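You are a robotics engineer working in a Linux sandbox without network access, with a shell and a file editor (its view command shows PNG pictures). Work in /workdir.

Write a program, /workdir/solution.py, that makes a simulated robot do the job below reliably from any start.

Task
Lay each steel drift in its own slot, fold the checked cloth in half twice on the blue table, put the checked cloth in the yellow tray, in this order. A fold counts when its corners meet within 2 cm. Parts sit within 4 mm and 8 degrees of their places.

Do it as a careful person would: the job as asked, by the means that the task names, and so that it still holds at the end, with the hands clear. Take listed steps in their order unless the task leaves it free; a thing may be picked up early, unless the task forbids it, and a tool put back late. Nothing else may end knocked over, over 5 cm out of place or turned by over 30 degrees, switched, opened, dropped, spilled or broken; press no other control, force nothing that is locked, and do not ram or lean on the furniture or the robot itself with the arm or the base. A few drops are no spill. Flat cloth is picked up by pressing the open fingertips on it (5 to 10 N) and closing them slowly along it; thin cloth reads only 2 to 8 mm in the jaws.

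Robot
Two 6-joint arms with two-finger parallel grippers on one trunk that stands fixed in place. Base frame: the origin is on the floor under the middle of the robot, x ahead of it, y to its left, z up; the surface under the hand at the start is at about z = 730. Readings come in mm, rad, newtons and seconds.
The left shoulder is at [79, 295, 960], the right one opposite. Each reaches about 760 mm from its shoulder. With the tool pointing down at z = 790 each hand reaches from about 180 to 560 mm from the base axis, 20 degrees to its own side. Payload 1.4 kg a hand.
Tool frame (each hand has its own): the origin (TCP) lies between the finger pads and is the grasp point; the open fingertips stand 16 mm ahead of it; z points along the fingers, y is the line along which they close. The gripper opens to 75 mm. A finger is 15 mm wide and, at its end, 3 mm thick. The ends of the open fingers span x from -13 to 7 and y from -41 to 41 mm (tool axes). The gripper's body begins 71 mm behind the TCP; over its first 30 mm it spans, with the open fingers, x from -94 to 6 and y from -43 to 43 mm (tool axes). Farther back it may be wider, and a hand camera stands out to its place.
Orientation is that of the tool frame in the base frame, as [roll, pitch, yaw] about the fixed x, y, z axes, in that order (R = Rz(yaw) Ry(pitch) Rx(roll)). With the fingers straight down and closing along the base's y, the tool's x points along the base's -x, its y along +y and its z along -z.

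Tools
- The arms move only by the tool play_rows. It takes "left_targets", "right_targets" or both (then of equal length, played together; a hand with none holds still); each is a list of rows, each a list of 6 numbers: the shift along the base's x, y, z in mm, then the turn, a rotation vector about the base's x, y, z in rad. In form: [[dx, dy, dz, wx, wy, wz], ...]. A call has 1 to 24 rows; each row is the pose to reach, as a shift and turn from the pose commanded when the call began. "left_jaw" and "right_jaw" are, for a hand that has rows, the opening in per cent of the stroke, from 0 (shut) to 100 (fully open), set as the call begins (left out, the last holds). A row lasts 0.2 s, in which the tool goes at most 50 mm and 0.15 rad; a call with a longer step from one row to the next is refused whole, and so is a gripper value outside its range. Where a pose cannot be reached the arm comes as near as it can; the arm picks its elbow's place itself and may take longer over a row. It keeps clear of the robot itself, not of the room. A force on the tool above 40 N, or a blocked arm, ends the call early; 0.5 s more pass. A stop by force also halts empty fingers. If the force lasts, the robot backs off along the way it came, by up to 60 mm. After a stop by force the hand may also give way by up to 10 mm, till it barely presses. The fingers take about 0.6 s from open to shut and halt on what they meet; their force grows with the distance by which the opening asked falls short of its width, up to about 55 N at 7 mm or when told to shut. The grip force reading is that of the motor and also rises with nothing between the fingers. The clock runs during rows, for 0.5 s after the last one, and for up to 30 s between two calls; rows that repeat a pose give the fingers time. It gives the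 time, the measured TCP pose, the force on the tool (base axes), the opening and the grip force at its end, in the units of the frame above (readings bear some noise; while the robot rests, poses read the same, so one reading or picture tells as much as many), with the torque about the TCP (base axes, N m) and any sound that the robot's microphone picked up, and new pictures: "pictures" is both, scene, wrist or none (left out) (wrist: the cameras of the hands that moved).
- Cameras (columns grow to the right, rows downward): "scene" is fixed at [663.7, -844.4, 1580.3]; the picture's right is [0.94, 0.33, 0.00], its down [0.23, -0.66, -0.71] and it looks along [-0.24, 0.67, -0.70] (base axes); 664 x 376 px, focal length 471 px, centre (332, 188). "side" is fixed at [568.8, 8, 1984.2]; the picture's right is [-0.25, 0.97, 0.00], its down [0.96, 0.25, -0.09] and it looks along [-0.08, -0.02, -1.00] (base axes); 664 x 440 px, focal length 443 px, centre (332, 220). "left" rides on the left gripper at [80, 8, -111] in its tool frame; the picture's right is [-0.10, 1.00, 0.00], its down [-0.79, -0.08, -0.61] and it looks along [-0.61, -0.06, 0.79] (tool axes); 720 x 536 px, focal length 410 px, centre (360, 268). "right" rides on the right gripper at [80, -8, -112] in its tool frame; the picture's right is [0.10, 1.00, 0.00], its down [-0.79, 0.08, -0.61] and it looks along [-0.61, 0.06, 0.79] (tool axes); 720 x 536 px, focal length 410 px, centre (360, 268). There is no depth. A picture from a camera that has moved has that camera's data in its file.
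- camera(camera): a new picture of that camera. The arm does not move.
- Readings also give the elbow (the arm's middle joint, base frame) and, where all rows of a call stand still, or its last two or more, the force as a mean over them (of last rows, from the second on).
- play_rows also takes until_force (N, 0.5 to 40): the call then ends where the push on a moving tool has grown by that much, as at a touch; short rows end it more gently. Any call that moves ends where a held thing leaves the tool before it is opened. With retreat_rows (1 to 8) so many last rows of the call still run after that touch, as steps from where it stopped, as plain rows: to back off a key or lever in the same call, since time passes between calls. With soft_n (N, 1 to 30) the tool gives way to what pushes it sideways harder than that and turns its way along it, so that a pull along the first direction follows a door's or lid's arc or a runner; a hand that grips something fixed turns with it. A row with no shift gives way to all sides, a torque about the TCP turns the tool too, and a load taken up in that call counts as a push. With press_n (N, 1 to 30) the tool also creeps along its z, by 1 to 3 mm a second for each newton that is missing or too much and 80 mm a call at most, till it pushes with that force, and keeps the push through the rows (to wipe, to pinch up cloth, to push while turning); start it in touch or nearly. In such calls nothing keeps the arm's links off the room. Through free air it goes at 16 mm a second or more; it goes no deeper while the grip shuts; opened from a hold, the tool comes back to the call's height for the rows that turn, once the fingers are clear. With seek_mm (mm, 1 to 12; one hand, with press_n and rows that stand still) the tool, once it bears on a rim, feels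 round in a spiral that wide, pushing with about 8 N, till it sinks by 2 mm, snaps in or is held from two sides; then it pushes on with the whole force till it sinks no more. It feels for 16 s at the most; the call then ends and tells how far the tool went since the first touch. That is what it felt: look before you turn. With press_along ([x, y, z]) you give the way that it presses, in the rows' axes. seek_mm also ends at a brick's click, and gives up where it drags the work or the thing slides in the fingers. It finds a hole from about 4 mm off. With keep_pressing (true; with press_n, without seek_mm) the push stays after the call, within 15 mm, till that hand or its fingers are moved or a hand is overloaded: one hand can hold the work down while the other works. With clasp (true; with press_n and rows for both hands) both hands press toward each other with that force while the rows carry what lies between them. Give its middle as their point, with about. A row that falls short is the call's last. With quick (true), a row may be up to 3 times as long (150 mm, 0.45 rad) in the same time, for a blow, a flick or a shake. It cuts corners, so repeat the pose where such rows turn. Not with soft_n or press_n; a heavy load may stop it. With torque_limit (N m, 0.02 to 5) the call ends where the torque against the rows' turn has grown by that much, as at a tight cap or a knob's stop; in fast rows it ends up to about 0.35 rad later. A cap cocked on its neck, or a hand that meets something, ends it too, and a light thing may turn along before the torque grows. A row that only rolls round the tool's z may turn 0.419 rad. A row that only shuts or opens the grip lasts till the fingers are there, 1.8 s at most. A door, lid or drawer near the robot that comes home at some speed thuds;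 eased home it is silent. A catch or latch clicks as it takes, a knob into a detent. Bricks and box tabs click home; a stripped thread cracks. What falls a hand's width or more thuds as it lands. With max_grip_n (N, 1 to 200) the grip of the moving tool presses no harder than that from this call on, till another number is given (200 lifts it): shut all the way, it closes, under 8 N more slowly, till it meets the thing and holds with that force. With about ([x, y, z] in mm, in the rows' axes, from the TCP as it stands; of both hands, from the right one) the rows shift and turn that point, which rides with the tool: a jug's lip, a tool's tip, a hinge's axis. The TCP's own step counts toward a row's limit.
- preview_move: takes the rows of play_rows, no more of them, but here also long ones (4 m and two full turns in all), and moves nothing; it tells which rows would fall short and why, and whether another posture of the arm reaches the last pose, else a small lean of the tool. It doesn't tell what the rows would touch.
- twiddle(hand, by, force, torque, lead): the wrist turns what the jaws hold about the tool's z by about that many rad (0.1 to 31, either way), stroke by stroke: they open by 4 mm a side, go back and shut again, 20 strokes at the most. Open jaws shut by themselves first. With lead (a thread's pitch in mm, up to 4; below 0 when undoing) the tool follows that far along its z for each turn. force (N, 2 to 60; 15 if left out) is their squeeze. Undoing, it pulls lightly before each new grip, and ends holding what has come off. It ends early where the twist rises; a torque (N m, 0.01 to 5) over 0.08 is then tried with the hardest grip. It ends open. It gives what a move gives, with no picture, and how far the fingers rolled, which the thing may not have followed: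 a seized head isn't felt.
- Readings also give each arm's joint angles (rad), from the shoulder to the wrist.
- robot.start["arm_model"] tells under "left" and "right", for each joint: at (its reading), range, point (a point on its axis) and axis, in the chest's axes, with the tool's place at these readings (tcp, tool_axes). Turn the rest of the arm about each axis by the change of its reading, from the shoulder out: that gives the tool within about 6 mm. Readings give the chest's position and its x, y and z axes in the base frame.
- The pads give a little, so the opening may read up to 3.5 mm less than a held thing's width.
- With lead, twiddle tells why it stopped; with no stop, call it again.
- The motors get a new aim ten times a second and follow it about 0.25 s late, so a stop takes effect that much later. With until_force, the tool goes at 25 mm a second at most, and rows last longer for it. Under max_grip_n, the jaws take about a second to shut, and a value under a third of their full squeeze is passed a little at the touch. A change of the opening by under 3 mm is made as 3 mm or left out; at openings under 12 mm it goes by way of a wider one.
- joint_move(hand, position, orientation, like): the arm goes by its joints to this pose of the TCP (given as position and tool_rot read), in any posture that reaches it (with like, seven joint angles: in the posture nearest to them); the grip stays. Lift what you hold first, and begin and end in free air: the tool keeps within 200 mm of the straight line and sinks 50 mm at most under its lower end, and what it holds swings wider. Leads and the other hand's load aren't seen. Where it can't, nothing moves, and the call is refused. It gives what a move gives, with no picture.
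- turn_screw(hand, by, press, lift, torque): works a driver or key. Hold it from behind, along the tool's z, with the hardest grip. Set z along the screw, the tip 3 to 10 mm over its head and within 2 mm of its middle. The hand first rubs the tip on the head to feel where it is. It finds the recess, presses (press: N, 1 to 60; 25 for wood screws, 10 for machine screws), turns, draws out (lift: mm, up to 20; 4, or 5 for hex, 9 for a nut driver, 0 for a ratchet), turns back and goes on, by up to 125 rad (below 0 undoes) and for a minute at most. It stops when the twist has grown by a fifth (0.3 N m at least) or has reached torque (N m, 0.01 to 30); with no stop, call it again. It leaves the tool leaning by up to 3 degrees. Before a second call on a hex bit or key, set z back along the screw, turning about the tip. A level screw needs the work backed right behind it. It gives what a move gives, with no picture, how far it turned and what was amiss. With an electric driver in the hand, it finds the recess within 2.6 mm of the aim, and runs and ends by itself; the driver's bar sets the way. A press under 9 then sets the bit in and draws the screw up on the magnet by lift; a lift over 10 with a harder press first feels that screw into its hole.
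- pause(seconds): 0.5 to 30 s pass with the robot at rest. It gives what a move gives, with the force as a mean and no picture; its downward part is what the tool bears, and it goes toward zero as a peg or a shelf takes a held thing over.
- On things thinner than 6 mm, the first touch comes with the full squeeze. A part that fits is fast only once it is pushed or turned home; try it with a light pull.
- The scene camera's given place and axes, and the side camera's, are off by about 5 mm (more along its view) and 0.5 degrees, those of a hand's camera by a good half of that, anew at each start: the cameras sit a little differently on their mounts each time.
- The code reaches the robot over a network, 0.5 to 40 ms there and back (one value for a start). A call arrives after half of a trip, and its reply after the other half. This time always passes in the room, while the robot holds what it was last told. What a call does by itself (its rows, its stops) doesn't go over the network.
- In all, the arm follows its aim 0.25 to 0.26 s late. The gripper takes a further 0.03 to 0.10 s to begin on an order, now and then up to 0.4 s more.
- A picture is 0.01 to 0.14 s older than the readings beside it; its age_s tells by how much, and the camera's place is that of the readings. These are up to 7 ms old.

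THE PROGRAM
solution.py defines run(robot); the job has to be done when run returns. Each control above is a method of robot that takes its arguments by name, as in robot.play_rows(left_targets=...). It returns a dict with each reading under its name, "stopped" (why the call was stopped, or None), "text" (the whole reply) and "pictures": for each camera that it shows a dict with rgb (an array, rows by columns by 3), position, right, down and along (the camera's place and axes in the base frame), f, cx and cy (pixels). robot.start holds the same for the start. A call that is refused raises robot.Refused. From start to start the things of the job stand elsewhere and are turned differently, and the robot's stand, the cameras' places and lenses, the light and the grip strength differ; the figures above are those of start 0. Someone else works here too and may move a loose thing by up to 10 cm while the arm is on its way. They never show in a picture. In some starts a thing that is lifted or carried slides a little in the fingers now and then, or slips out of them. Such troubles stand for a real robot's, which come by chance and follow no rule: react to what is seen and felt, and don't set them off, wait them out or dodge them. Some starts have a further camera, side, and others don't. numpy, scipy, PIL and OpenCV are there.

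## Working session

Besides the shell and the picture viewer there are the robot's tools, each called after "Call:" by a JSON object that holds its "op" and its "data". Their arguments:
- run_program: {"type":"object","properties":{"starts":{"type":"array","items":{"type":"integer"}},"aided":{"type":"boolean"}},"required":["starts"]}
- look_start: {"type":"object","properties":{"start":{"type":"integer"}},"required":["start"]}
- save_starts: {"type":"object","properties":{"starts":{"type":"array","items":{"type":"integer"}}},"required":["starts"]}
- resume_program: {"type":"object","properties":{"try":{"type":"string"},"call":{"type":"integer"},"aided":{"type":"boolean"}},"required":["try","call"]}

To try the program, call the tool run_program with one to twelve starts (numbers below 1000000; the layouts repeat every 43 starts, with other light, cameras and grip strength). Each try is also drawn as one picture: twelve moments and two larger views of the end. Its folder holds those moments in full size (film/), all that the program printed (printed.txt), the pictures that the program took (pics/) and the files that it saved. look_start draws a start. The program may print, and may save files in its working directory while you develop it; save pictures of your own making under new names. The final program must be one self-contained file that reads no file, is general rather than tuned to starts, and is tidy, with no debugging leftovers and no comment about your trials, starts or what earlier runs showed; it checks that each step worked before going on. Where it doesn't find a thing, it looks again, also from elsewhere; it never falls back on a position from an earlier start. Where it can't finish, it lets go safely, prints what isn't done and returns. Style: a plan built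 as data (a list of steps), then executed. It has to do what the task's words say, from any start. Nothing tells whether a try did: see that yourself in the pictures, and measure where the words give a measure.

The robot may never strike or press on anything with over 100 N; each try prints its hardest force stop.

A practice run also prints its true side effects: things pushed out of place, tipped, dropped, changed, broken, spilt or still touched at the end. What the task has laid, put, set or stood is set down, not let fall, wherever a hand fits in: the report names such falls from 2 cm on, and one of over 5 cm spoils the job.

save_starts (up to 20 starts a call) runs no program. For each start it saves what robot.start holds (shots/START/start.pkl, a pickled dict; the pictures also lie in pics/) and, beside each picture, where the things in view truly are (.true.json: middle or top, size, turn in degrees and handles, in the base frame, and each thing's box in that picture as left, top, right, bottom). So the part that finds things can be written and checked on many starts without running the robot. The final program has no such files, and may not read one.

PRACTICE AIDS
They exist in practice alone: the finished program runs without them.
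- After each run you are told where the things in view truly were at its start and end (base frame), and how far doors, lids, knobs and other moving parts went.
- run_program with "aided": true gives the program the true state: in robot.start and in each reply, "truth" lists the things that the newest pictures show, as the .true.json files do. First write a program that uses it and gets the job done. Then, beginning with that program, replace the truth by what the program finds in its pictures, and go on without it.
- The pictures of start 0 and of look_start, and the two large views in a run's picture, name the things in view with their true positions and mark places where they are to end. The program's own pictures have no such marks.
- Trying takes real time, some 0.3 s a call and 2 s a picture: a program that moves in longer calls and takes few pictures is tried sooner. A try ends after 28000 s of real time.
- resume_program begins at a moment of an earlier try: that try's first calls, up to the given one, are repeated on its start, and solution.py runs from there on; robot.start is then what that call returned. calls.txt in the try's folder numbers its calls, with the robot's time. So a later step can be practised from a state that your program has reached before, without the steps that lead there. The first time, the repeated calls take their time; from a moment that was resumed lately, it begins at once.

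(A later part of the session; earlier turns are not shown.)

```bash
cd /workdir; cat src/65_fold.py
```

```text
# ---------------------------------------------------------------- folding

X = dict(m=-1, pats=(20, 36), twist=2.5, skew=5, F2=11, low2=7, W2=66, W1=60, pin=4, nose=0.96, push=8)
INSET, GAP, ROOM = 22.0, 9.0, 25.0

Grip = namedtuple("Grip", "span thick force squeeze")


class Track(namedtuple("Track", "start way tilt", defaults=[0.0])):
    """A line on the table, along which the fingers close; they are swung across it by tilt."""

    def point(self, along, aside=0.0):
        return self.start + along * toward(self.way) + aside * toward(self.way + np.pi / 2)

    def moved(self, along, aside=0.0, turn=0.0):
        return Track(self.point(along, aside), self.way + turn, self.tilt)

    def hand(self, arm, along, height, lean=0.0, swing=0.0, level=False):
        """The pose with the fingertips over this point, swung along the track by lean and away from the shoulder
        by swing; if level, only across the track."""
        yaw = wrap(self.way + np.pi / 2 + 0.6 * arm.side, np.pi) - 0.6 * arm.side
        tip = at(self.point(along), TABLE + height + 6 * np.sin(self.tilt))
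        away = yaw if level else heading(tip - arm.points[0])
        R = (rot(at(toward(away - np.pi / 2), 0) * swing) @ rot(at(toward(self.way - np.pi / 2), 0) * lean)
             @ hand_pose(UP, yaw, self.tilt).R)
        dip = 0 if level else abs(R[2, 1]) * arm.opening / 2
        return Pose(tip + UP * dip - R @ TIP, R)


def side_track(patch, turn, aside=0.0, tilt=0.0):
    """The track that enters a patch at the middle of a side, heading this many quarter turns left of its yaw."""
    return Track(patch.centre, patch.yaw + turn * np.pi / 2, tilt).moved(-patch.size[turn % 2] / 2, aside)


class Laundry:
    """The cloth and the tray."""

    def __init__(self, rig, board):
        self.rig, self.table = rig, rig.table
        self.board, self.tray = Patch(board.p[:2], board.yaw, BOARD_SIZE, 1.0), None
        self.front = max(self.table.near_corner[0] + 40, 290)

    # ---- looking

    def views(self, *looks):
        """The scene, and a look by each of these arms at its spot."""
        rig, views = self.rig, []
        for arm, spot in looks:
            views.append(rig.look_at(arm, at(spot, TABLE), FAR_FOCUS))
            rig.park(arm)
        rig.park(*rig.arms)
        scene = rig.scene()
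        self.table.add(scene)
        return [scene] + [view for view in views if view]

    def find(self, *size):
        """The cloth; the hands look as well unless the scene shows it in about this size."""
        mask = cloth_mask(self.table, *self.views())
        cloth = patch_of(mask)
        if not resembles(cloth, size, 25):
            centre = cloth.centre if cloth else self.table.near_corner + [230, 450]
            looks = [(arm, [max(centre[0] - 90, 330), centre[1] + 70 * arm.side]) for arm in self.rig.arms]
            cloth = patch_of(cloth_mask(self.table, *self.views(*looks)))
        if not cloth:
            raise Trouble("the cloth is not to be seen")
        dbg('cloth', *cloth)
        return cloth

    def find_tray(self):
        tray = tray_in(self.table, *self.views())
        for guess in ([250, 130], [130, 130], [370, 130]):
            spot = tray.centre if tray else self.table.near_corner + guess
            tray = tray_in(self.table, *self.views((self.rig.right, spot - [35, 0])))
            dbg('tray', *(tray or ()))
            if tray and norm(tray.centre - spot) < 25:
                self.tray = tray
                return
        raise Trouble("the tray is not to be seen")

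    # ---- moving along tracks

    def poses(self, tracks, along, height, lean=0.0, level=False):
        """Each hand on its track, swung as little as its reach asks."""
        poses = {}
        for arm, track in tracks.items():
            choices = (track.hand(arm, along, height, lean, swing, level) for swing in sorted(np.arange(-6, 17) / 20, key=abs))
            poses[arm] = next((pose for pose in choices if self.rig.reaches(arm, pose)), None)
            if poses[arm] is None:
                raise Trouble(f"the cloth is out of the {arm.name} arm's reach")
        return poses

    def go(self, tracks, *rows, pace=15, **options):
        stops = [self.poses(tracks, *row) for row in rows]
        return self.rig.move({arm: [stop[arm] for stop in stops] for arm in tracks}, pace=pace, **options)

    def votes(self, view):
        cloth, _, shown = cloth_marks(self.table, view, TABLE + 2)
        return (shown * (2.0 * cloth - 1)).astype(np.float32)

    def corner(self, votes, track, side, inset, depth=75):
        """The track moved so as to enter square to the hem, inset from the corner that the votes show
        on its left (side 1) or right; None if they show no such corner."""
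        along, aside = np.meshgrid(np.arange(depth, -50, -1.0), np.arange(-110, 50.0), indexing="ij")
        fits = []
        for turn in np.arange(-0.3, 0.31, 0.015):
            frame = track.moved(0, side * inset, turn)
            grid = sample(votes, cell_of(frame.point(along[..., None], side * aside[..., None])))
            errors = np.maximum(grid, 0).sum() - grid.cumsum(0).cumsum(1) + 0.7 * np.hypot(along, aside)
            best = np.unravel_index(errors.argmin(), errors.shape)
            margin = min(errors[(abs(offset - offset[best]) > 6)].min() for offset in (along, aside)) - errors[best]
            fits.append((errors[best], margin, frame.moved(along[best] - 0.5, side * (aside[best] + 0.5 - inset))))
        errors, margin, found = min(fits, key=lambda fit: fit[0])
        dbg('corner', errors, margin, found.start - track.start, found.way - track.way)
        return found if errors < 900 else None

    # ---- sliding

    def with_room(self, cloth):
        """The patch moved sideways as far as it needs to keep off the board and the tray."""
        rims = np.vstack([rim_of(self.board), rim_of(self.tray)])
        shift = max(np.arange(-120.0, 121, 4), key=lambda y: min(gap_to(cloth, rims - [0, y]), ROOM) - 0.1 * abs(y))
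        return cloth._replace(centre=cloth.centre + [0, shift])

    def slide(self, cloth, goal, yaw, lead=0.0):
        """Slide the cloth under the tips of both hands, which stand lead ahead of its middle."""
        rig, steps = self.rig, []
        far, near = rig.arms[::-1 if yaw >= 0 else 1]
        for t in np.linspace(0, 1, 7):
            there = cloth._replace(centre=cloth.centre + (goal - cloth.centre) * [np.sin(t * np.pi / 2), t],
                                   yaw=cloth.yaw + (yaw - cloth.yaw) * t)
            there = self.with_room(there) if t else there
            across = Track(there.centre, there.yaw).moved(lead)
            steps.append({near: across._replace(tilt=0.23 * abs(there.yaw)).moved(0, near.side * (110 + 3 * t)),
                          far: across.moved(0, far.side * (110 + 3 * t), far.side * np.pi / 2)})
        dbg('slide to', there.centre, there.yaw)
        self.go(steps[0], (0, 70), (0, 25), pace=25, jaw=0, max_grip_n=10)
        rig.settle(self.poses(steps[0], 0, 15), 2, 1)
        rig.press(self.poses(steps[0], 0, 3), -3 * UP)
        stops = [self.poses(step, 0, 3) for step in steps[1:]]
        rig.move({arm: [stop[arm] for stop in stops] for arm in rig.arms}, pace=10, hold=2, force=-3 * UP)
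        here = {arm: track._replace(start=arm.pose(TIP)[:2]) for arm, track in steps[-1].items()}
        rig.press(self.poses(here, 0, 3), -3 * UP)
        self.go(here, (0, 20), (0, 90), pace=15)

    def square_up(self):
        """Bring the open cloth between the board and the tray, its hem square to the robot."""
        self.find_tray()
        for _ in range(3):
            cloth = self.find(CLOTH, CLOTH)
            goal = self.with_room(cloth._replace(centre=np.array([self.front + CLOTH / 2 + 15, cloth.centre[1]]), yaw=0.0))
            ahead, aside = cloth.centre - goal.centre
            if abs(cloth.yaw) < 0.07 and abs(aside) < 14 and ahead > -25:
                return
            self.slide(cloth, goal.centre, 0.0, -np.clip(ahead, 0, 60))
            truth('squared', self.rig)

    def turn_strip(self):
        """Turn the folded cloth till one of its ends faces the robot."""
        strip = self.find(CLOTH / 2, CLOTH)
        self.slide(strip, np.array([self.front + 165, -20 * X['m']]), 1.3 * X['m'])
        truth('fold1', self.rig)

    # ---- folding

    def hover(self, tracks, opening):
        for arm, pose in self.poses(tracks, 0, 70, 0.0, True).items():
            self.rig.travel(arm, pose, jaw=opening, max_grip_n=200)

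    def scoop(self, tracks, grip):
        """Take the hem where each track starts: one finger scrapes along the table while the other holds the cloth down.
        Returns the tracks, starting at the closed fingers, and how much cloth each hand has taken."""
        rig, arms = self.rig, list(tracks)
        middle, height, lean = grip.span / 2 - GAP, 1 + grip.thick / 2, grip.thick / grip.span
        goals, above = (self.poses(tracks, middle, height + rise, lean, True) for rise in (0, 12))
        self.go(tracks, (middle, height + 30, lean, True), (middle, height + 12, lean, True), pace=20, hold=1, jaw=grip.span)
        rig.settle(above, 1.5, 2)
        for rows in (5, 8, 8):
            if not rig.press(goals, -grip.force * UP, rows=rows):
                break
        taken = {arm: (arm.pose(TIP)[:2] - track.start) @ toward(track.way) + grip.span / 2 for arm, track in tracks.items()}
        rig.stay(arms, 12 if grip.squeeze < 8 else 6, jaw=0, max_grip_n=grip.squeeze)
        rig.press({arm: Pose(at(arm.pose.p, goal.p[2]), goal.R) for arm, goal in goals.items()}, -UP)
        rig.stay(arms, 3)
        rig.stay(arms, 3, jaw=0, max_grip_n=60)
        held = {arm: track._replace(start=arm.pose(TIP)[:2]) for arm, track in tracks.items()}
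        self.go(held, (2, 25, lean), (8, 60, lean), pace=12, hold=1, pictures='wrist')
        behind = [self.left_behind(arm, track) for arm, track in held.items()]
        dbg('T scoop', *[int(v) for v in taken.values()], 'jaws', *[arm.opening for arm in arms], 'behind', *behind)
        truth('lifted', rig)
        if min(arm.opening for arm in arms) > 1 and max(behind) < 0.15:
            return held, taken
        self.let_go(held)
        return None, None

    def left_behind(self, arm, track):
        """How much of the ground where the hem lay still shows cloth."""
        cloth, _, shown = cloth_marks(self.table, arm.view(self.rig.pictures[arm.name]))
        along, aside = np.meshgrid(np.arange(-26, -9.0), np.arange(-25, 26.0))
        return sample((cloth & shown).astype(np.float32), cell_of(track.point(along[..., None], aside[..., None]))).mean()

    def let_go(self, held):
        """Lay a hem back where it was taken."""
        self.go(held, (0, 30), (-10, 14), pace=12, hold=1)
        self.rig.stay(list(held), 5, jaw=60)
        self.go(held, (-15, 35), (-10, 90))

    def far_hem(self, hem, width, depth=60):
        """The track that enters the far hem at its middle, as the hands see it: each its own corner, if it can."""
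        self.rig.stay(self.rig.arms, 1, pictures="wrist")
        votes, ends = [self.votes(arm.view(self.rig.pictures[arm.name])) for arm in self.rig.arms], []
        for side, own, other in ((-1, *votes), (1, *votes[::-1])):
            guess = hem.moved(0, side * (width / 2 - INSET))
            ends.append((self.corner(np.where(own == 0, other / 2, own), guess, side, INSET, depth) or guess).start)
        found = Track(np.mean(ends, 0), heading(ends[0] - ends[1]) + np.pi / 2, hem.tilt)
        dbg('bottom', (found.start - hem.start) @ rot(UP * hem.way)[:2, :2] * -1, found.way - hem.way, norm(ends[0] - ends[1]))
        return found

    def fold(self, edge, width, grip, low, skew=0.0, pats=()):
        """Carry the near corners over to the far ones, and stroke the hem flat. False if they were not taken."""
        rig = self.rig
        tracks = {arm: edge.moved(0, arm.side * (width / 2 - INSET)) for arm in rig.arms}
        self.hover(tracks, grip.span)
        seen = {arm: self.corner(self.votes(rig.look(arm)), track, arm.side, INSET) for arm, track in tracks.items()}
        if not all(seen.values()) or abs(norm(seen[rig.left].start - seen[rig.right].start) + 2 * INSET - width) > 15:
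            return False
        held, taken = self.scoop({arm: track._replace(start=seen[arm].start) for arm, track in tracks.items()}, grip)
        if not held:
            return False
        left, right = (held[arm].start for arm in rig.arms)
        half, edge = norm(left - right) / 2 + 2, edge._replace(start=(left + right) / 2)
        back = min((max(self.front - 30, 290) - min(left[0], right[0])) / np.cos(edge.way), 15)
        self.go({arm: edge.moved(0, arm.side * half) for arm in rig.arms}, (back / 2, 100), (back, 150), hold=1)
        truth('high', rig)
        hem = edge.moved(back + 234 - np.mean(list(taken.values())), 0, np.pi)

        def over(hem):
            return {arm: hem.moved(taken[arm] - 3 - arm.side * skew * half * 2 / CLOTH, skew - arm.side * half) for arm in rig.arms}

        hem = self.far_hem(hem, width)
        self.go(over(hem), (125, 108), (92, 95), (58, 80), hold=1)
        truth('spread', rig)
        for pull in (0, 5, 9):
            hem = self.far_hem(hem, width, 40)
            bed = over(hem)
            self.go(bed, (28 - pull, 55), (15 - pull, 40), (6 - pull, 27), (1, low + 9, -0.1), pace=12, hold=1)
            rig.settle(self.poses(bed, 1, low + 9, -0.1), 1.5, 2)
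            truth('landed', rig, 'wrist')
            before, hem = hem, self.far_hem(hem, width, 35)
            if pull == 9 or (before.start - hem.start) @ toward(hem.way) < 7:
                break
            dbg('T dragged', (before.start - hem.start) @ toward(hem.way))
            self.go(bed, (10, 40))
            self.go(over(hem), (28, 55), (50, 80), hold=1)
        self.go(bed, (0, low, -0.1))
        rig.press(self.poses(bed, -2, low, -0.1), -X['pin'] * UP, rows=2)
        truth('pinned', rig)
        rig.press(self.poses(bed, -2 - grip.span / 2, low + 3, -0.1), -X['pin'] * UP, rows=2, jaw=grip.span)
        rig.stay(rig.arms, 3)
        truth('opened', rig)
        here = {arm: track._replace(start=arm.pose(TIP)[:2]) for arm, track in bed.items()}
        rig.press(self.poses(here, 0, low, -0.1), -UP, rows=2)
        rows = [(0, low + 12, -0.1)]
        for ahead in pats:
            rows += [(2 - ahead, low + 14, -0.1)] + [(-ahead, low - 2, -0.1)] * 3 + [(-ahead, low + 14, -0.1)]
        self.go(here, *rows, (rows[-1][0] - 20, low + 25), (rows[-1][0] - 20, 80), pace=12)
        return True

    def first_fold(self):
        for _ in range(4):
            cloth = self.find(CLOTH, CLOTH)
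            if self.fold(side_track(cloth, 0), CLOTH, Grip(X['W1'], 1, 9, 7), 3, X['skew'] * X['m']):
                return truth('fold1', self.rig)
        raise Trouble("the cloth's hem cannot be taken up")

    def second_fold(self):
        for _ in range(4):
            strip = self.find(CLOTH, CLOTH / 2)
            if self.fold(side_track(strip, 0, 0, 0.47), strip.size[1], Grip(X['W2'], 3, X['F2'], 60), X['low2'], 0, X['pats']):
                return truth('fold2', self.rig, 'wrist')
        raise Trouble("the folded cloth's end cannot be taken up")

    # ---- putting away

    def turn_packet(self):
        """Slide the folded cloth round under one hand's open fingers, till its last fold faces the tray."""
        rig, arm = self.rig, self.rig.right
        self.find_tray()
        packet = self.find(CLOTH / 2, CLOTH / 2)
        x = np.clip(self.tray.centre[0], self.front + 90, 440)
        goal = np.array([x, self.tray.centre[1] + TRAY / 2 + 135 + CLOTH / 4])
        turn = np.pi / 2 - packet.yaw
        steps = [{arm: Track(packet.centre + (goal - packet.centre) * t, np.pi / 2 + 0.45 + turn * (t - 0.5))}
                 for t in np.linspace(0, 1, 7)]
        rig.travel(arm, self.poses(steps[0], 0, 70, 0, True)[arm], jaw=STROKE)
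        self.go(steps[0], (0, 30, 0, True), (0, 10, 0, True), hold=1)
        rig.press(self.poses(steps[0], 0, 5, 0, True), -X['twist'] * UP)
        rig.move({arm: [self.poses(step, 0, 5, 0, True)[arm] for step in steps[1:]]}, pace=10, hold=2, force=-X['twist'] * UP)
        here = {arm: steps[-1][arm]._replace(start=arm.pose(TIP)[:2])}
        rig.press(self.poses(here, 0, 5, 0, True), -X['twist'] * UP)
        self.go(here, (0, 25, 0, True), (0, 90, 0, True))
        truth('fold2', rig)

    def put_away(self):
        rig, arm = self.rig, self.rig.right
        packet = self.find(CLOTH / 2, CLOTH / 2)
        track, lean, span = side_track(packet, 1), X['nose'], 50
        ahead, rise = span / 2 * np.cos(lean), (span / 2 + 3) * np.sin(lean)
        way = {arm: track}
        rig.travel(arm, self.poses(way, -25, 90, 0.3, True)[arm], jaw=span, max_grip_n=200)
        self.go(way, (ahead - 25, rise + 35, lean, True), (ahead - 22, rise + 8, lean, True), hold=1)
        rig.settle(self.poses(way, ahead - 22, rise + 8, lean, True), 1.5, 2)
        rig.press(self.poses(way, ahead - 20, rise, lean, True), -2 * UP)
        truth('before', rig)
        self.go(way, (ahead - 18, rise + 2, lean, True), (ahead + 10 + X['push'], rise + 2, lean, True), pace=8, hold=2)
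        truth('under', rig)
        way = {arm: track._replace(start=arm.pose(TIP)[:2]).moved(-ahead)}
        rig.press(self.poses(way, 4, 6, lean, True), -2 * UP, jaw=0, max_grip_n=60)
        rig.stay([arm], 3)
        truth('shut', rig)
        held = {arm: track._replace(start=arm.pose(TIP)[:2])}
        self.go(held, (0, 25, lean, True), (-5, 65, 0.8, True), pace=12, hold=1)
        truth('lifted', rig)
        bed = {arm: Track(self.tray.centre, self.tray.yaw + np.pi / 2).moved(-62)}
        rim = TRAY / 2 + 62
        self.go(bed, (rim + 50, 75, 0.7), (rim - 25, 80, 0.7), pace=15)
        truth('rim', rig)
        self.go(bed, (60, 62, 0.45), (10, 35, 0.2), (0, 22, 0.1), pace=12, hold=1)
        truth('laid', rig)
        rig.stay([arm], 5, jaw=28)
        self.go(bed, (-6, 42, 0.05), (-8, 70), (0, 120), pace=12)
        rig.park(arm)
        truth('end', rig, 'scene')
```

Call:
{"op": "run_program", "data": {"starts": [2,19,23,34,26,17,32,12], "aided": true}}

```text
start 2: the program ran to its end; ended at 514 s after 274 calls; force stops 0; side effects: none; picture: runs/101_start2/film.png
truly, at the start (base frame, mm): long drift middle [417.0, 245.0, 738.0], turned -92.0 degrees; medium drift middle [348.0, 169.0, 738.0], turned -107.0 degrees; short drift middle [458.0, 225.0, 738.0], turned -96.0 degrees; stubby drift middle [460.0, 394.0, 738.0], turned 103.0 degrees; tiny drift middle [477.0, 118.0, 738.0], turned -103.0 degrees; checked cloth middle [516.0, -73.0, 731.0], its own corners [[341.0, 63.0, 731.0], [384.0, -250.0, 731.0], [694.0, -208.0, 731.0], [653.0, 104.0, 731.0]], 100% lying open; blue table top [595.0, -15.0, 730.0], turned -90.0 degrees; yellow tray top [495.0, -387.0, 734.0], turned -93.0 degrees
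truly, at the end (base frame, mm): long drift middle [629.0, 336.0, 754.0], turned 0.0 degrees; medium drift middle [629.0, 288.0, 754.0], turned 0.0 degrees; short drift middle [629.0, 240.0, 754.0], turned 0.0 degrees; stubby drift middle [629.0, 192.0, 754.0], turned 1.0 degrees; tiny drift middle [629.0, 144.0, 754.0], turned 0.0 degrees; checked cloth middle [497.0, -392.0, 738.0], its own corners [[575.0, -326.0, 736.0], [572.0, -316.0, 738.0], [574.0, -323.0, 739.0], [577.0, -329.0, 735.0]], 26% lying open; blue table top [595.0, -15.0, 730.0], turned -90.0 degrees; yellow tray top [495.0, -387.0, 734.0], turned -93.0 degrees; yellow tray middle [495.0, -387.0, 745.0], turned -93.0 degrees; door middle [-149.0, 522.0, 999.0], turned to 0.0 degrees (shut 0.0, open 100.0)
truly, parts that move: door turns from 0 (shut) to 100 (open) degrees: 0 at the start, 0 to 0 on the way, 0 at the end
variant 0
173 scoop 46 44 jaws 2.2 2.5 behind 0.0 0.0 | 187 fold1 L -8,4,2 R 1,4,5 top 11 | 197 fold1 L 2,8,2 R 5,1,5 top 11 | 211 scoop 51 48 jaws 4.3 6.5 behind 0.0 0.0 | 219 dragged 8.3 | 226 dragged 7.33 | 241 fold2 2,1,1 19,7,2 9,2,5 XY 20 ALL 20 top 25 | 257 fold2 -1,2,1 -7,19,3 -2,8,5 XY 20 ALL 20 top 26 | 273 end -2,3,1 -5,13,3 -3,6,4 XY 13 ALL 14 top 26

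start 19: the program ran to its end; ended at 560 s after 329 calls; force stops 0; side effects: none; picture: runs/101_start19/film.png
truly, at the start (base frame, mm): long drift middle [314.0, 258.0, 738.0], turned -87.0 degrees; medium drift middle [237.0, 210.0, 738.0], turned 81.0 degrees; short drift middle [358.0, 267.0, 738.0], turned -93.0 degrees; stubby drift middle [352.0, 431.0, 738.0], turned -120.0 degrees; tiny drift middle [410.0, 173.0, 738.0], turned -103.0 degrees; checked cloth middle [474.0, -15.0, 731.0], its own corners [[286.0, 101.0, 731.0], [361.0, -205.0, 731.0], [665.0, -127.0, 731.0], [592.0, 173.0, 731.0]], 100% lying open; blue table top [495.0, 35.0, 730.0], turned -90.0 degrees; yellow tray top [377.0, -344.0, 734.0], turned -84.0 degrees; yellow tray middle [377.0, -344.0, 745.0], turned -84.0 degrees
truly, at the end (base frame, mm): long drift middle [529.0, 386.0, 754.0], turned 0.0 degrees; medium drift middle [553.0, 338.0, 757.0], turned 0.0 degrees; short drift middle [529.0, 289.0, 754.0], turned -1.0 degrees; stubby drift middle [529.0, 242.0, 754.0], turned 180.0 degrees; tiny drift middle [529.0, 194.0, 754.0], turned 0.0 degrees; checked cloth middle [381.0, -339.0, 739.0], its own corners [[445.0, -260.0, 737.0], [446.0, -249.0, 743.0], [451.0, -266.0, 739.0], [444.0, -262.0, 735.0]], 27% lying open; blue table top [495.0, 35.0, 730.0], turned -90.0 degrees; yellow tray top [377.0, -344.0, 734.0], turned -84.0 degrees; yellow tray middle [377.0, -344.0, 745.0], turned -84.0 degrees
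variant 0
233 scoop 47 46 jaws 2.4 2.4 behind 0.0 0.0 | 247 fold1 L -4,3,3 R -1,4,4 top 10 | 257 fold1 L 2,4,2 R 3,1,4 top 10 | 273 scoop 50 51 jaws 3.6 4.8 behind 0.0 0.0 | 281 dragged 15.32 | 296 fold2 -1,-1,1 15,1,11 -3,-8,7 XY 20 ALL 20 top 27 | 312 fold2 1,-2,1 4,14,10 7,-5,4 XY 19 ALL 20 top 27 | 328 end 1,2,2 2,13,8 7,-4,4 XY 17 ALL 18 top 32

start 23: the program ran to its end; ended at 436 s after 254 calls; force stops 0; side effects: none; picture: runs/101_start23/film.png
truly, at the start (base frame, mm): long drift middle [360.0, 180.0, 738.0], turned -90.0 degrees; medium drift middle [297.0, 245.0, 738.0], turned -87.0 degrees; short drift middle [424.0, 143.0, 738.0], turned -79.0 degrees; stubby drift middle [431.0, 285.0, 738.0], turned 161.0 degrees; tiny drift middle [359.0, 59.0, 738.0], turned -2.0 degrees; checked cloth middle [464.0, -125.0, 731.0], its own corners [[308.0, 32.0, 731.0], [310.0, -284.0, 731.0], [623.0, -283.0, 731.0], [623.0, 33.0, 731.0]], 100% lying open; blue table top [545.0, -65.0, 730.0], turned -90.0 degrees; yellow tray top [386.0, -449.0, 734.0], turned -91.0 degrees
truly, at the end (base frame, mm): long drift middle [579.0, 286.0, 754.0], turned 0.0 degrees; medium drift middle [579.0, 239.0, 754.0], turned 0.0 degrees; short drift middle [579.0, 189.0, 754.0], turned 0.0 degrees; stubby drift middle [579.0, 142.0, 754.0], turned -180.0 degrees; tiny drift middle [579.0, 94.0, 754.0], turned 0.0 degrees; checked cloth middle [389.0, -461.0, 738.0], its own corners [[465.0, -393.0, 736.0], [468.0, -390.0, 739.0], [469.0, -393.0, 741.0], [469.0, -395.0, 735.0]], 27% lying open; blue table top [545.0, -65.0, 730.0], turned -90.0 degrees; yellow tray top [386.0, -449.0, 734.0], turned -91.0 degrees; yellow tray middle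 [386.0, -449.0, 745.0], turned -91.0 degrees
variant 0
166 scoop 48 44 jaws 2.3 2.3 behind 0.0 0.0 | 179 fold1 L -7,4,3 R -1,5,5 top 12 | 189 fold1 L 2,7,3 R 4,2,5 top 11 | 205 scoop 52 47 jaws 3.8 6.7 behind 0.0 0.0 | 220 fold2 1,6,2 6,6,4 1,3,6 XY 8 ALL 9 top 24 | 236 fold2 -5,2,2 -3,7,4 -2,2,6 XY 7 ALL 8 top 23 | 253 end -4,2,1 -1,5,4 0,2,6 XY 5 ALL 6 top 23

start 34: the program ran to its end; ended at 586 s after 350 calls; force stops 1, the hardest at 40 N; side effects: none; picture: runs/101_start34/film.png
truly, at the start (base frame, mm): long drift middle [310.0, 330.0, 738.0], turned -90.0 degrees; medium drift middle [240.0, 358.0, 738.0], turned 128.0 degrees; short drift middle [377.0, 260.0, 738.0], turned -87.0 degrees; stubby drift middle [377.0, 490.0, 738.0], turned 54.0 degrees; tiny drift middle [405.0, 380.0, 738.0], turned -31.0 degrees; checked cloth middle [426.0, 27.0, 731.0], its own corners [[253.0, 165.0, 731.0], [291.0, -148.0, 731.0], [602.0, -111.0, 731.0], [566.0, 202.0, 731.0]], 100% lying open; blue table top [495.0, 85.0, 730.0], turned -90.0 degrees; yellow tray top [400.0, -293.0, 734.0], turned -96.0 degrees; yellow tray middle [400.0, -293.0, 745.0], turned -96.0 degrees
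truly, at the end (base frame, mm): long drift middle [529.0, 436.0, 754.0], turned 0.0 degrees; medium drift middle [531.0, 387.0, 754.0], turned -180.0 degrees; short drift middle [529.0, 340.0, 754.0], turned 1.0 degrees; stubby drift middle [529.0, 291.0, 754.0], turned 0.0 degrees; tiny drift middle [529.0, 245.0, 754.0], turned 0.0 degrees; checked cloth middle [398.0, -302.0, 738.0], its own corners [[476.0, -236.0, 736.0], [481.0, -234.0, 741.0], [484.0, -241.0, 741.0], [479.0, -240.0, 735.0]], 27% lying open; blue table top [495.0, 85.0, 730.0], turned -90.0 degrees; yellow tray top [400.0, -293.0, 734.0], turned -96.0 degrees; yellow tray middle [400.0, -293.0, 745.0], turned -96.0 degrees
truly, parts that move: top tool chest drawer slides from 0 (shut) to 375 (open) mm: 0 at the start, 0 to 0 on the way, 0 at the end
  43  4 (left hand): the held thing left the tool; the commanded po
  86  5 (left hand): the held thing left the tool; the commanded po
  183  16 (left hand): the held thing left the tool; the commanded p
variant 0
257 scoop 45 45 jaws 2.4 2.4 behind 0.0 0.0 | 271 fold1 L -4,3,2 R -2,4,7 top 8 | 281 fold1 L 1,4,1 R 3,3,6 top 8 | 298 scoop 50 46 jaws 3.8 5.4 behind 0.0 0.0 | 314 fold2 2,4,1 9,0,9 0,-7,5 XY 11 ALL 12 top 27 | 332 fold2 -4,3,1 2,9,8 6,-1,5 XY 10 ALL 12 top 26 | 349 end -3,4,1 2,6,6 5,-1,6 XY 9 ALL 10 top 24

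start 26: the program ran to its end; ended at 461 s after 260 calls; force stops 0; side effects: none; picture: runs/101_start26/film.png
truly, at the start (base frame, mm): long drift middle [446.0, 208.0, 738.0], turned -93.0 degrees; medium drift middle [337.0, 204.0, 738.0], turned 126.0 degrees; short drift middle [407.0, 221.0, 738.0], turned -88.0 degrees; stubby drift middle [419.0, 359.0, 738.0], turned 111.0 degrees; tiny drift middle [380.0, 104.0, 738.0], turned -170.0 degrees; checked cloth middle [485.0, -85.0, 731.0], its own corners [[312.0, 53.0, 731.0], [350.0, -260.0, 731.0], [662.0, -223.0, 731.0], [624.0, 91.0, 731.0]], 100% lying open; blue table top [545.0, -15.0, 730.0], turned -90.0 degrees; yellow tray top [488.0, -407.0, 734.0], turned -91.0 degrees
truly, at the end (base frame, mm): long drift middle [579.0, 336.0, 754.0], turned 0.0 degrees; medium drift middle [579.0, 289.0, 754.0], turned 180.0 degrees; short drift middle [579.0, 240.0, 754.0], turned 1.0 degrees; stubby drift middle [579.0, 193.0, 754.0], turned 0.0 degrees; tiny drift middle [580.0, 144.0, 754.0], turned 178.0 degrees; checked cloth middle [491.0, -419.0, 739.0], its own corners [[568.0, -365.0, 736.0], [569.0, -337.0, 748.0], [573.0, -356.0, 741.0], [562.0, -350.0, 735.0]], 28% lying open; blue table top [545.0, -15.0, 730.0], turned -90.0 degrees; yellow tray top [488.0, -407.0, 734.0], turned -91.0 degrees; yellow tray middle [488.0, -407.0, 745.0], turned -91.0 degrees
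truly, parts that move: second tool chest drawer slides from 0 (shut) to 375 (open) mm: 0 at the start, 0 to 0 on the way, 0 at the end; third tool chest drawer slides from 0 (shut) to 375 (open) mm: 0 at the start, 0 to 0 on the way, 0 at the end; top tool chest drawer slides from 0 (shut) to 375 (open) mm: 0 at the start, 0 to 0 on the way, 0 at the end
variant 0
172 scoop 46 45 jaws 2.6 2.6 behind 0.0 0.0 | 185 fold1 L -5,1,2 R -2,3,5 top 8 | 195 fold1 L 0,5,2 R 2,2,5 top 8 | 210 scoop 51 50 jaws 3.8 4.5 behind 0.0 0.0 | 226 fold2 -11,-10,2 12,0,15 -8,-12,6 XY 25 ALL 28 top 23 | 242 fold2 4,-13,1 4,13,14 8,-11,6 XY 26 ALL 29 top 23 | 259 end 6,-15,1 7,13,13 11,-6,6 XY 28 ALL 30 top 28

start 17: the program ran to its end; ended at 515 s after 296 calls; force stops 0; side effects: none; picture: runs/101_start17/film.png
truly, at the start (base frame, mm): long drift middle [324.0, 361.0, 738.0], turned -91.0 degrees; medium drift middle [261.0, 316.0, 738.0], turned -94.0 degrees; short drift middle [367.0, 235.0, 738.0], turned -95.0 degrees; stubby drift middle [395.0, 438.0, 738.0], turned 179.0 degrees; tiny drift middle [413.0, 190.0, 738.0], turned -90.0 degrees; checked cloth middle [479.0, -16.0, 731.0], its own corners [[310.0, 128.0, 731.0], [338.0, -187.0, 731.0], [651.0, -160.0, 731.0], [624.0, 155.0, 731.0]], 100% lying open; blue table top [495.0, 35.0, 730.0], turned -90.0 degrees; yellow tray top [390.0, -348.0, 734.0], turned -92.0 degrees; yellow tray middle [390.0, -348.0, 745.0], turned -92.0 degrees
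truly, at the end (base frame, mm): long drift middle [532.0, 385.0, 754.0], turned 0.0 degrees; medium drift middle [529.0, 337.0, 754.0], turned 0.0 degrees; short drift middle [529.0, 290.0, 754.0], turned 0.0 degrees; stubby drift middle [529.0, 243.0, 754.0], turned 178.0 degrees; tiny drift middle [529.0, 193.0, 754.0], turned 0.0 degrees; checked cloth middle [387.0, -363.0, 739.0], its own corners [[465.0, -295.0, 736.0], [469.0, -294.0, 740.0], [471.0, -298.0, 740.0], [466.0, -297.0, 735.0]], 27% lying open; blue table top [495.0, 35.0, 730.0], turned -90.0 degrees; yellow tray top [390.0, -348.0, 734.0], turned -92.0 degrees; yellow tray middle [390.0, -348.0, 745.0], turned -92.0 degrees
truly, parts that move: second tool chest drawer slides from 0 (shut) to 375 (open) mm: 0 at the start, 0 to 0 on the way, 0 at the end; top tool chest drawer slides from 0 (shut) to 375 (open) mm: 0 at the start, 0 to 0 on the way, 0 at the end
  85  8 (left hand): the held thing left the tool; the commanded po
variant 0
191 scoop 44 44 jaws 2.4 2.4 behind 0.0 0.0 | 205 fold1 L -4,2,1 R -2,3,5 top 7 | 223 fold1 L 1,3,1 R 3,2,5 top 7 | 239 scoop 51 49 jaws 3.6 6.7 behind 0.0 0.0 | 255 fold2 1,2,1 8,-1,8 2,-5,8 XY 8 ALL 11 top 30 | 279 fold2 -2,1,1 2,8,7 4,1,6 XY 8 ALL 10 top 30 | 295 end -1,2,1 3,3,5 5,-1,5 XY 6 ALL 7 top 27

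start 32: the program ran to its end; ended at 571 s after 319 calls; force stops 0; side effects: none; picture: runs/101_start32/film.png
truly, at the start (base frame, mm): long drift middle [406.0, 164.0, 738.0], turned -97.0 degrees; medium drift middle [332.0, 238.0, 738.0], turned 65.0 degrees; short drift middle [466.0, 117.0, 738.0], turned 96.0 degrees; stubby drift middle [489.0, 288.0, 738.0], turned -65.0 degrees; tiny drift middle [514.0, 145.0, 738.0], turned -92.0 degrees; checked cloth middle [485.0, -137.0, 731.0], its own corners [[312.0, 2.0, 731.0], [349.0, -312.0, 731.0], [661.0, -276.0, 731.0], [626.0, 38.0, 731.0]], 100% lying open; blue table top [595.0, -65.0, 730.0], turned -90.0 degrees; yellow tray top [566.0, -421.0, 734.0], turned -89.0 degrees
truly, at the end (base frame, mm): long drift middle [629.0, 286.0, 754.0], turned 0.0 degrees; medium drift middle [629.0, 238.0, 754.0], turned 0.0 degrees; short drift middle [629.0, 190.0, 754.0], turned -180.0 degrees; stubby drift middle [629.0, 141.0, 754.0], turned -1.0 degrees; tiny drift middle [629.0, 94.0, 754.0], turned 0.0 degrees; checked cloth middle [587.0, -436.0, 739.0], its own corners [[672.0, -377.0, 736.0], [673.0, -369.0, 741.0], [673.0, -385.0, 740.0], [673.0, -379.0, 735.0]], 27% lying open; blue table top [595.0, -65.0, 730.0], turned -90.0 degrees; yellow tray top [566.0, -421.0, 734.0], turned -89.0 degrees; door middle [-149.0, 472.0, 999.0], turned to 0.0 degrees (shut 0.0, open 100.0); yellow tray middle [566.0, -421.0, 745.0], turned -89.0 degrees
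truly, parts that move: door turns from 0 (shut) to 100 (open) degrees: 0 at the start, 0 to 0 on the way, 0 at the end
variant 0
  251 REACH
227 scoop 46 43 jaws 2.4 2.7 behind 0.0 0.0 | 241 fold1 L -4,3,2 R 0,3,5 top 8 | 254 fold1 L 1,4,1 R 4,0,5 top 8 | 270 scoop 52 49 jaws 4.1 5.2 behind 0.0 0.0 | 286 fold2 -2,2,2 11,7,10 -15,-7,6 XY 29 ALL 29 top 27 | 302 fold2 -2,0,2 -1,13,10 1,-11,5 XY 24 ALL 24 top 26 | 318 end -1,2,1 0,10,6 0,-6,5 XY 16 ALL 16 top 31

start 12: the program ran to its end; ended at 568 s after 309 calls; force stops 0; side effects: none; picture: runs/101_start12/film.png
truly, at the start (base frame, mm): long drift middle [437.0, 168.0, 738.0], turned -92.0 degrees; medium drift middle [354.0, 342.0, 738.0], turned -85.0 degrees; short drift middle [444.0, 367.0, 738.0], turned -108.0 degrees; stubby drift middle [500.0, 348.0, 738.0], turned 96.0 degrees; tiny drift middle [512.0, 120.0, 738.0], turned -132.0 degrees; checked cloth middle [602.0, -88.0, 731.0], its own corners [[433.0, 55.0, 731.0], [459.0, -252.0, 731.0], [774.0, -231.0, 731.0], [747.0, 83.0, 731.0]], 100% lying open; blue table top [595.0, -15.0, 730.0], turned -90.0 degrees; yellow tray top [562.0, -370.0, 734.0], turned -92.0 degrees; yellow tray middle [562.0, -370.0, 745.0], turned -92.0 degrees
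truly, at the end (base frame, mm): long drift middle [629.0, 335.0, 754.0], turned 0.0 degrees; medium drift middle [629.0, 288.0, 754.0], turned 180.0 degrees; short drift middle [629.0, 240.0, 754.0], turned -180.0 degrees; stubby drift middle [629.0, 192.0, 754.0], turned 0.0 degrees; tiny drift middle [629.0, 144.0, 754.0], turned 0.0 degrees; checked cloth middle [574.0, -377.0, 739.0], its own corners [[654.0, -316.0, 736.0], [658.0, -306.0, 738.0], [660.0, -313.0, 741.0], [656.0, -317.0, 735.0]], 27% lying open; blue table top [595.0, -15.0, 730.0], turned -90.0 degrees; yellow tray top [562.0, -370.0, 734.0], turned -92.0 degrees; yellow tray middle [562.0, -370.0, 745.0], turned -92.0 degrees
truly, parts that move: door turns from 0 (shut) to 100 (open) degrees: 0 at the start, 0 to 0 on the way, 0 at the end
  42  5 (left hand): the held thing left the tool; the commanded po
variant 0
  239 REACH
215 scoop 47 46 jaws 2.4 2.4 behind 0.0 0.0 | 229 fold1 L -4,2,1 R -2,5,8 top 9 | 242 fold1 L 0,5,1 R 4,4,8 top 9 | 258 scoop 52 47 jaws 3.9 4.8 behind 0.0 0.0 | 274 fold2 0,2,2 16,7,0 9,0,6 XY 17 ALL 17 top 24 | 290 fold2 -3,0,2 -2,17,0 2,8,6 XY 17 ALL 17 top 24 | 308 end -2,1,1 2,11,3 4,4,6 XY 11 ALL 11 top 30
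```

```bash
cd /workdir; cat src/10_geom.py src/20_table.py
```

```text
import copy
import itertools
import re
from collections import namedtuple

import cv2
import numpy as np
from scipy.ndimage import gaussian_filter1d
from scipy.optimize import least_squares
from scipy.spatial.transform import Rotation

TABLE = 730.0
UP = np.array([0.0, 0.0, 1.0])


class Trouble(Exception):
    """A step cannot be finished."""


# ---------------------------------------------------------------- geometry

def rot(vector):
    return cv2.Rodrigues(np.asarray(vector, float))[0]


def rotvec(matrix):
    return Rotation.from_matrix(matrix).as_rotvec()


def norm(v):
    return np.linalg.norm(v, axis=-1)


def unit(v):
    return np.asarray(v, float) / (norm(v)[..., None] + 1e-12)


def heading(v):
    return np.arctan2(v[1], v[0])


def toward(angle):
    return np.array([np.cos(angle), np.sin(angle)])


def wrap(angle, period=2 * np.pi):
    return (angle + period / 2) % period - period / 2


def at(xy, z):
    return np.array([xy[0], xy[1], z], float)


class Pose:
    """A frame: origin p and axes in the columns of R."""

    def __init__(self, p, R):
        self.p, self.R = np.array(p, float), np.array(R, float)

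    def __call__(self, points):
        return np.asarray(points, float) @ self.R.T + self.p

    def __mul__(self, other):
        return Pose(self(other.p), self.R @ other.R)

    def inv(self):
        return Pose(-self.R.T @ self.p, self.R.T)

    def moved(self, step):
        """Shifted by step[:3] and turned by step[3:], both in the outer axes."""
        return Pose(self.p + step[:3], rot(step[3:]) @ self.R)

    def shifted(self, shift):
        return Pose(self.p + shift, self.R)

    def step_to(self, other):
        return np.r_[other.p - self.p, rotvec(other.R @ self.R.T)]

    @property
    def yaw(self):
        return heading(self.R[:, 0])


def flat_pose(p, yaw):
    return Pose(p, rot(UP * yaw))


# ---------------------------------------------------------------- pictures

def blur(image, sigma):
    return cv2.GaussianBlur(image, (0, 0), sigma)


def masked_blur(image, weight, sigma):
    return blur(image * weight, sigma) / (blur(weight, sigma) + 1e-4)


def disk(radius):
    return cv2.getStructuringElement(cv2.MORPH_ELLIPSE, (2 * radius + 1,) * 2)


def sample(image, uv, border=cv2.BORDER_CONSTANT):
    uv = np.asarray(uv, np.float32)
    out = cv2.remap(image, uv.reshape(len(uv), -1, 2), None, cv2.INTER_LINEAR, borderMode=border)
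    return out.reshape(uv.shape[:-1] + image.shape[2:])


def fill(mask, uv, value=1):
    """Paint the convex hull of image points."""
    hull = cv2.convexHull(np.clip(uv * 8, -3e4, 3e4).astype(np.int32).reshape(-1, 2))
    cv2.fillConvexPoly(mask, hull, value, shift=3)
    return mask


class View:
    """A picture with its pinhole camera."""

    def __init__(self, picture):
        u, _, vt = np.linalg.svd(np.array([picture[k] for k in ("right", "down", "along")], float).T)
        self.pose = Pose(picture["position"], u @ vt)
        self.f = picture["f"]
        self.centre = np.array([picture["cx"], picture["cy"]]) - 0.5
        self.rgb = np.asarray(picture["rgb"])[..., :3]
        self.log = np.log(blur(self.rgb.astype(np.float32), 0.7) + 8)
        self.hidden = self.blank()

    def blank(self):
        return np.zeros(self.rgb.shape[:2], np.uint8)

    def seen_from(self, pose):
        view = copy.copy(self)
        view.pose = pose
        return view

    def project(self, points):
        q = (np.asarray(points, float) - self.pose.p) @ self.pose.R
        return self.f * q[..., :2] / np.maximum(q[..., 2:], 5.0) + self.centre

    def hit(self, uv, z):
        """Where the rays through these pixels meet the level plane at height z."""
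        uv = np.asarray(uv, float)
        ray = np.concatenate([(uv - self.centre) / self.f, np.ones(uv.shape[:-1] + (1,))], -1) @ self.pose.R.T
        return self.pose.p + ray * (z - self.pose.p[2]) / np.minimum(ray[..., 2:], -1e-3)

    def shows(self, points, hidden=None):
        free = (self.hidden if hidden is None else hidden) == 0
        return sample(free.astype(np.float32), self.project(points)) > 0.99


# ---------------------------------------------------------------- fitting models to edges

def pieces(a, b, length):
    """The line from a to b, cut into pieces of about this length."""
    t = np.linspace(0, 1, max(1, round(norm(np.subtract(b, a)) / length)) + 1)[:, None]
    points = np.asarray(a) * (1 - t) + np.asarray(b) * t
    return np.stack([points[:-1], points[1:]], 1)


def normals(segments):
    along = unit(segments[:, 1] - segments[:, 0])
    return np.c_[-along[:, 1], along[:, 0]]


def edge_strength(view, segments, polarity, reach):
    """Contrast (0 to 1) across each segment, at half-pixel offsets along its normal."""
    offsets = np.arange(-2 * reach - 2, 2 * reach + 3) / 2
    t = np.linspace(0.1, 0.9, 7)[None, :, None]
    line = segments[:, None, 0] * (1 - t) + segments[:, None, 1] * t
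    uv = line[:, :, None] + offsets[None, None, :, None] * normals(segments)[:, None, None]
    profile = sample(view.log, uv, cv2.BORDER_REPLICATE).mean(1)
    slope = profile[:, 4:] - profile[:, :-4]
    contrast = np.sqrt((slope ** 2).mean(2))
    contrast[slope.mean(2) * polarity[:, None] < 0] = 0
    return contrast / (contrast + 0.08)


def fit_edges(view, outline, place, sigma, rounds=3, search=1.0):
    """Fit a model's edges to a picture.

    outline(x) gives the visible edge pieces and their polarity, place(x, pieces) their pixels;
    x starts at zero with standard deviations sigma. Returns x, its covariance, and the pieces
    with the contrast found on each.
    """
    rng = np.random.default_rng(0)
    sigma = np.asarray(sigma, float)
    x = np.zeros(len(sigma))
    for turn in range(rounds + 1):
        edges, polarity = outline(x * sigma)
        if len(edges) < 4:
            return x * sigma, np.diag(sigma ** 2), edges, np.zeros(len(edges))
        segments = place(x * sigma, edges)
        n = normals(segments)
        jac = np.stack([((place((x + 0.01 * e) * sigma, edges) - segments).mean(1) * n).sum(1) / 0.01
                        for e in np.eye(len(x))], 1)
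        spread = search * 0.35 ** turn if turn < rounds else 0.0
        width = spread * np.median(norm(jac))
        reach = int(np.clip(3 * spread * np.percentile(norm(jac), 90), 4, 60))
        strength = edge_strength(view, segments, polarity, reach)
        weight = np.clip(norm(segments[:, 1] - segments[:, 0]) / 14, 0, 1.5)
        rows = np.arange(len(edges))

        def index(offset):
            return np.clip(np.rint(2 * (offset + reach)).astype(int), 0, 4 * reach)

        step, cloud = np.zeros(len(x)), np.eye(len(x)) * spread ** 2
        for k in range(9 if width > 0.5 else 0):
            soft = gaussian_filter1d(strength ** 2, max(1.0, 0.5 * width * 0.7 ** k), axis=1)
            trials = step + rng.standard_normal((500 if k else 3000, len(x))) @ np.linalg.cholesky(cloud).T
            trials[0] = step
            score = soft[rows, index(trials @ jac.T)] @ weight - 0.1 * ((x + trials) ** 2).sum(1)
            best = trials[np.argsort(-score)[:25]]
            step = best[0]
            cloud = 1.3 * (best - step).T @ (best - step) / 25 + 1e-9 * np.eye(len(x))
        offsets = np.arange(-2 * reach, 2 * reach + 1) / 2
        for window in (1.5, 1.2, 1.0, 1.0):
            near = np.exp(-0.5 * ((offsets - (jac @ step)[:, None]) / window) ** 2)
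            contrast = 0.08 * strength / (1 - strength)
            peak = np.clip((contrast * near).argmax(1), 1, 4 * reach - 1)
            for _ in range(2):
                peak = np.clip(peak + np.sign(contrast[rows, peak + 1] - contrast[rows, peak - 1]).astype(int)
                               * (contrast[rows, peak] < np.maximum(contrast[rows, peak + 1], contrast[rows, peak - 1])),
                               1, 4 * reach - 1)
            a, b, c = (contrast[rows, peak + i] for i in (-1, 0, 1))
            target = offsets[peak] + 0.5 * np.clip((c - a) / (2 * np.maximum(2 * b - a - c, 1e-6)), -1, 1)
            trust = 8 * weight * strength[rows, peak] ** 2 / (1 + ((target - jac @ step) / window) ** 2) ** 2
            information = jac.T @ (jac * trust[:, None]) + np.eye(len(x))
            step = np.linalg.solve(information, jac.T @ (trust * target) - x)
        x = x + step
    found = strength[rows, index(jac @ step)]
    return x * sigma, np.linalg.inv(information) * np.outer(sigma, sigma), edges, found


# ---------------------------------------------------------------- the table top as a reference

CELL = 2.0
PLAN_VIEW = np.dstack(np.meshgrid(np.arange(120, 980, CELL), np.arange(-700, 700, CELL), TABLE,
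                                  indexing="ij")).astype(np.float32)
TABLE_SIZE = np.array([580.0, 1000.0])


def cell_of(points):
    """Column and row in the plan view."""
    return ((np.asarray(points)[..., :2] - PLAN_VIEW[0, 0, :2]) / CELL)[..., ::-1]


def point_of(cells):
    return np.asarray(cells, float)[..., ::-1] * CELL + PLAN_VIEW[0, 0, :2]


def warmth(log):
    """Red against blue: shows the table's stains and ignores shadows."""
    return log[..., 0] - log[..., 2]


def smooth_part(view, scale):
    """Pixels away from sharp edges, and so from the things on the table."""
    light = blur(view.log.mean(2), scale)
    slope = np.hypot(cv2.Sobel(light, cv2.CV_32F, 1, 0), cv2.Sobel(light, cv2.CV_32F, 0, 1)) / 8
    sharp = cv2.morphologyEx((slope > 0.035).astype(np.uint8), cv2.MORPH_CLOSE, disk(round(5 * scale)))
    return ((cv2.dilate(sharp, disk(round(2 * scale))) | view.hidden) == 0).astype(np.float32)


def shift_of_stains(slope, ray):
    """How the tint seen along each ray answers to a shift and turn of the camera."""
    slope = np.c_[slope, -(slope * ray[:, :2]).sum(1) / ray[:, 2]]
    return np.c_[slope, np.cross(ray, slope)]


Fix = namedtuple("Fix", "pose covariance agreement scene_tilt")


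class Table:
    """The table top as the scene camera shows it. Hand cameras are located against its stains."""

    def __init__(self, scene):
        self.eye = scene.pose
        tint = sample(warmth(scene.log), scene.project(PLAN_VIEW))
        xs, ys = PLAN_VIEW[:, 0, 0], PLAN_VIEW[0, :, 1]
        far = self.wall(xs, np.median(tint[:, abs(ys) < 300], 1), 740)
        self.far_corner = np.array([far, self.wall(ys, np.median(tint[abs(xs - far + 80) < 60], 0), 380)])
        self.near_corner = self.far_corner - TABLE_SIZE
        self.top = self.holds(PLAN_VIEW, 12)
        self.tint = np.median(tint[self.top & (PLAN_VIEW[..., 1] > -250)])
        self.sum, self.weight = np.zeros_like(tint), np.zeros_like(tint)
        self.add(scene)

    @staticmethod
    def wall(places, tint, beyond):
        rise = gaussian_filter1d(tint, 2, order=1)
        return places[np.argmax(rise * (places > beyond))]

    def holds(self, points, margin=0.0):
        xy = np.asarray(points)[..., :2]
        return ((xy > self.near_corner + margin) & (xy < self.far_corner - margin)).all(-1)

    def add(self, scene):
        """Take in the bare table that this picture shows."""
        uv = scene.project(PLAN_VIEW)
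        tint, light = sample(warmth(scene.log), uv), sample(scene.log.mean(2), uv)
        other = (blur(tint, 1.5) > self.tint + 0.3) | (light < np.median(light[self.top]) - 0.6)
        other = cv2.morphologyEx(other.astype(np.uint8), cv2.MORPH_OPEN, disk(2))
        other = cv2.dilate(cv2.morphologyEx(other, cv2.MORPH_CLOSE, disk(8)), disk(4))
        bare = self.top & (other == 0) & (sample(smooth_part(scene, 0.6), uv) > 0.9)
        _, labels, stats, _ = cv2.connectedComponentsWithStats(bare.astype(np.uint8))
        bare &= stats[labels, cv2.CC_STAT_AREA] > 400
        self.sum += tint * bare
        self.weight += bare

    def locate(self, view, sigma):
        """The camera pose at which the picture agrees with the table, or None."""
        tint, usable = blur(warmth(view.log), 1.2), smooth_part(view, 1.4)
        seen = np.argwhere(sample(usable, view.project(PLAN_VIEW[::8, ::8])) * self.weight[::8, ::8]) * 8
        if len(seen) < 30:
            return None
        low, high = np.maximum(seen.min(0) - 24, 0), seen.max(0) + 24
        box = np.s_[low[0]:high[0], low[1]:high[1]]
        points, known = PLAN_VIEW[box], self.weight[box] > 0
        stains = self.sum[box] / np.maximum(self.weight[box], 1)
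        prior = np.diag(1 / np.asarray(sigma, float) ** 2)
        x = np.zeros(6)
        for scale in [8] * 5 * int(sigma[0] > 8) + [4, 4, 4, 2, 2, 1, 1, 1]:
            pose = view.pose.moved(x)
            uv = view.seen_from(pose).project(points)
            ray = points - pose.p.astype(np.float32)
            both = (known & (sample(usable, uv) > 0.9) & (-ray[..., 2] > 0.35 * norm(ray))).astype(np.float32)

            def shrink(image):
                return cv2.resize(image, None, fx=1 / scale, fy=1 / scale, interpolation=cv2.INTER_AREA)

            weight = shrink(both)
            use = weight > 0.5
            if use.sum() < 25:
                return None
            a, b = (shrink(image * both) / (weight + 1e-6) for image in (sample(tint, uv), stains))
            fine_a, fine_b = masked_blur(a, weight, 1.2), masked_blur(b, weight, 1.2)
            a, b = fine_a - masked_blur(a, weight, 6), fine_b - masked_blur(b, weight, 6)
            gain = np.median(abs(b[use])) / (np.median(abs(a[use])) + 1e-9)
            error = a * gain - b
            local = masked_blur(error ** 2, weight, 2.5)[use]
            noise = np.median(local) + 1e-9
            fit = 1 / (1 + (local / noise / 2) ** 2)
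            slope = np.stack(np.gradient((fine_a * gain + fine_b) / 2, CELL * scale), -1)[use]
            ray = shrink(ray)[use]
            jac = shift_of_stains(slope, ray)
            trust = fit / noise / 25
            information = jac.T @ (jac * trust[:, None]) + prior
            x = x + np.linalg.solve(information, jac.T @ (error[use] * trust) - prior @ x)
        a, b = a[use], b[use]
        agreement = (fit * a * b).sum() / np.sqrt((fit * a * a).sum() * (fit * b * b).sum() + 1e-18)
        covariance = np.linalg.inv(information)
        tilt = -shift_of_stains(slope, ray + pose.p - self.eye.p)[:, 3:5]
        tilt = np.c_[tilt, error[use]]
        tilt -= jac @ np.linalg.solve(information - 0.99 * prior, jac.T @ (tilt * trust[:, None]))
        return Fix(view.pose.moved(x), covariance, agreement, tilt[:, :2].T @ (tilt * trust[:, None]))
```

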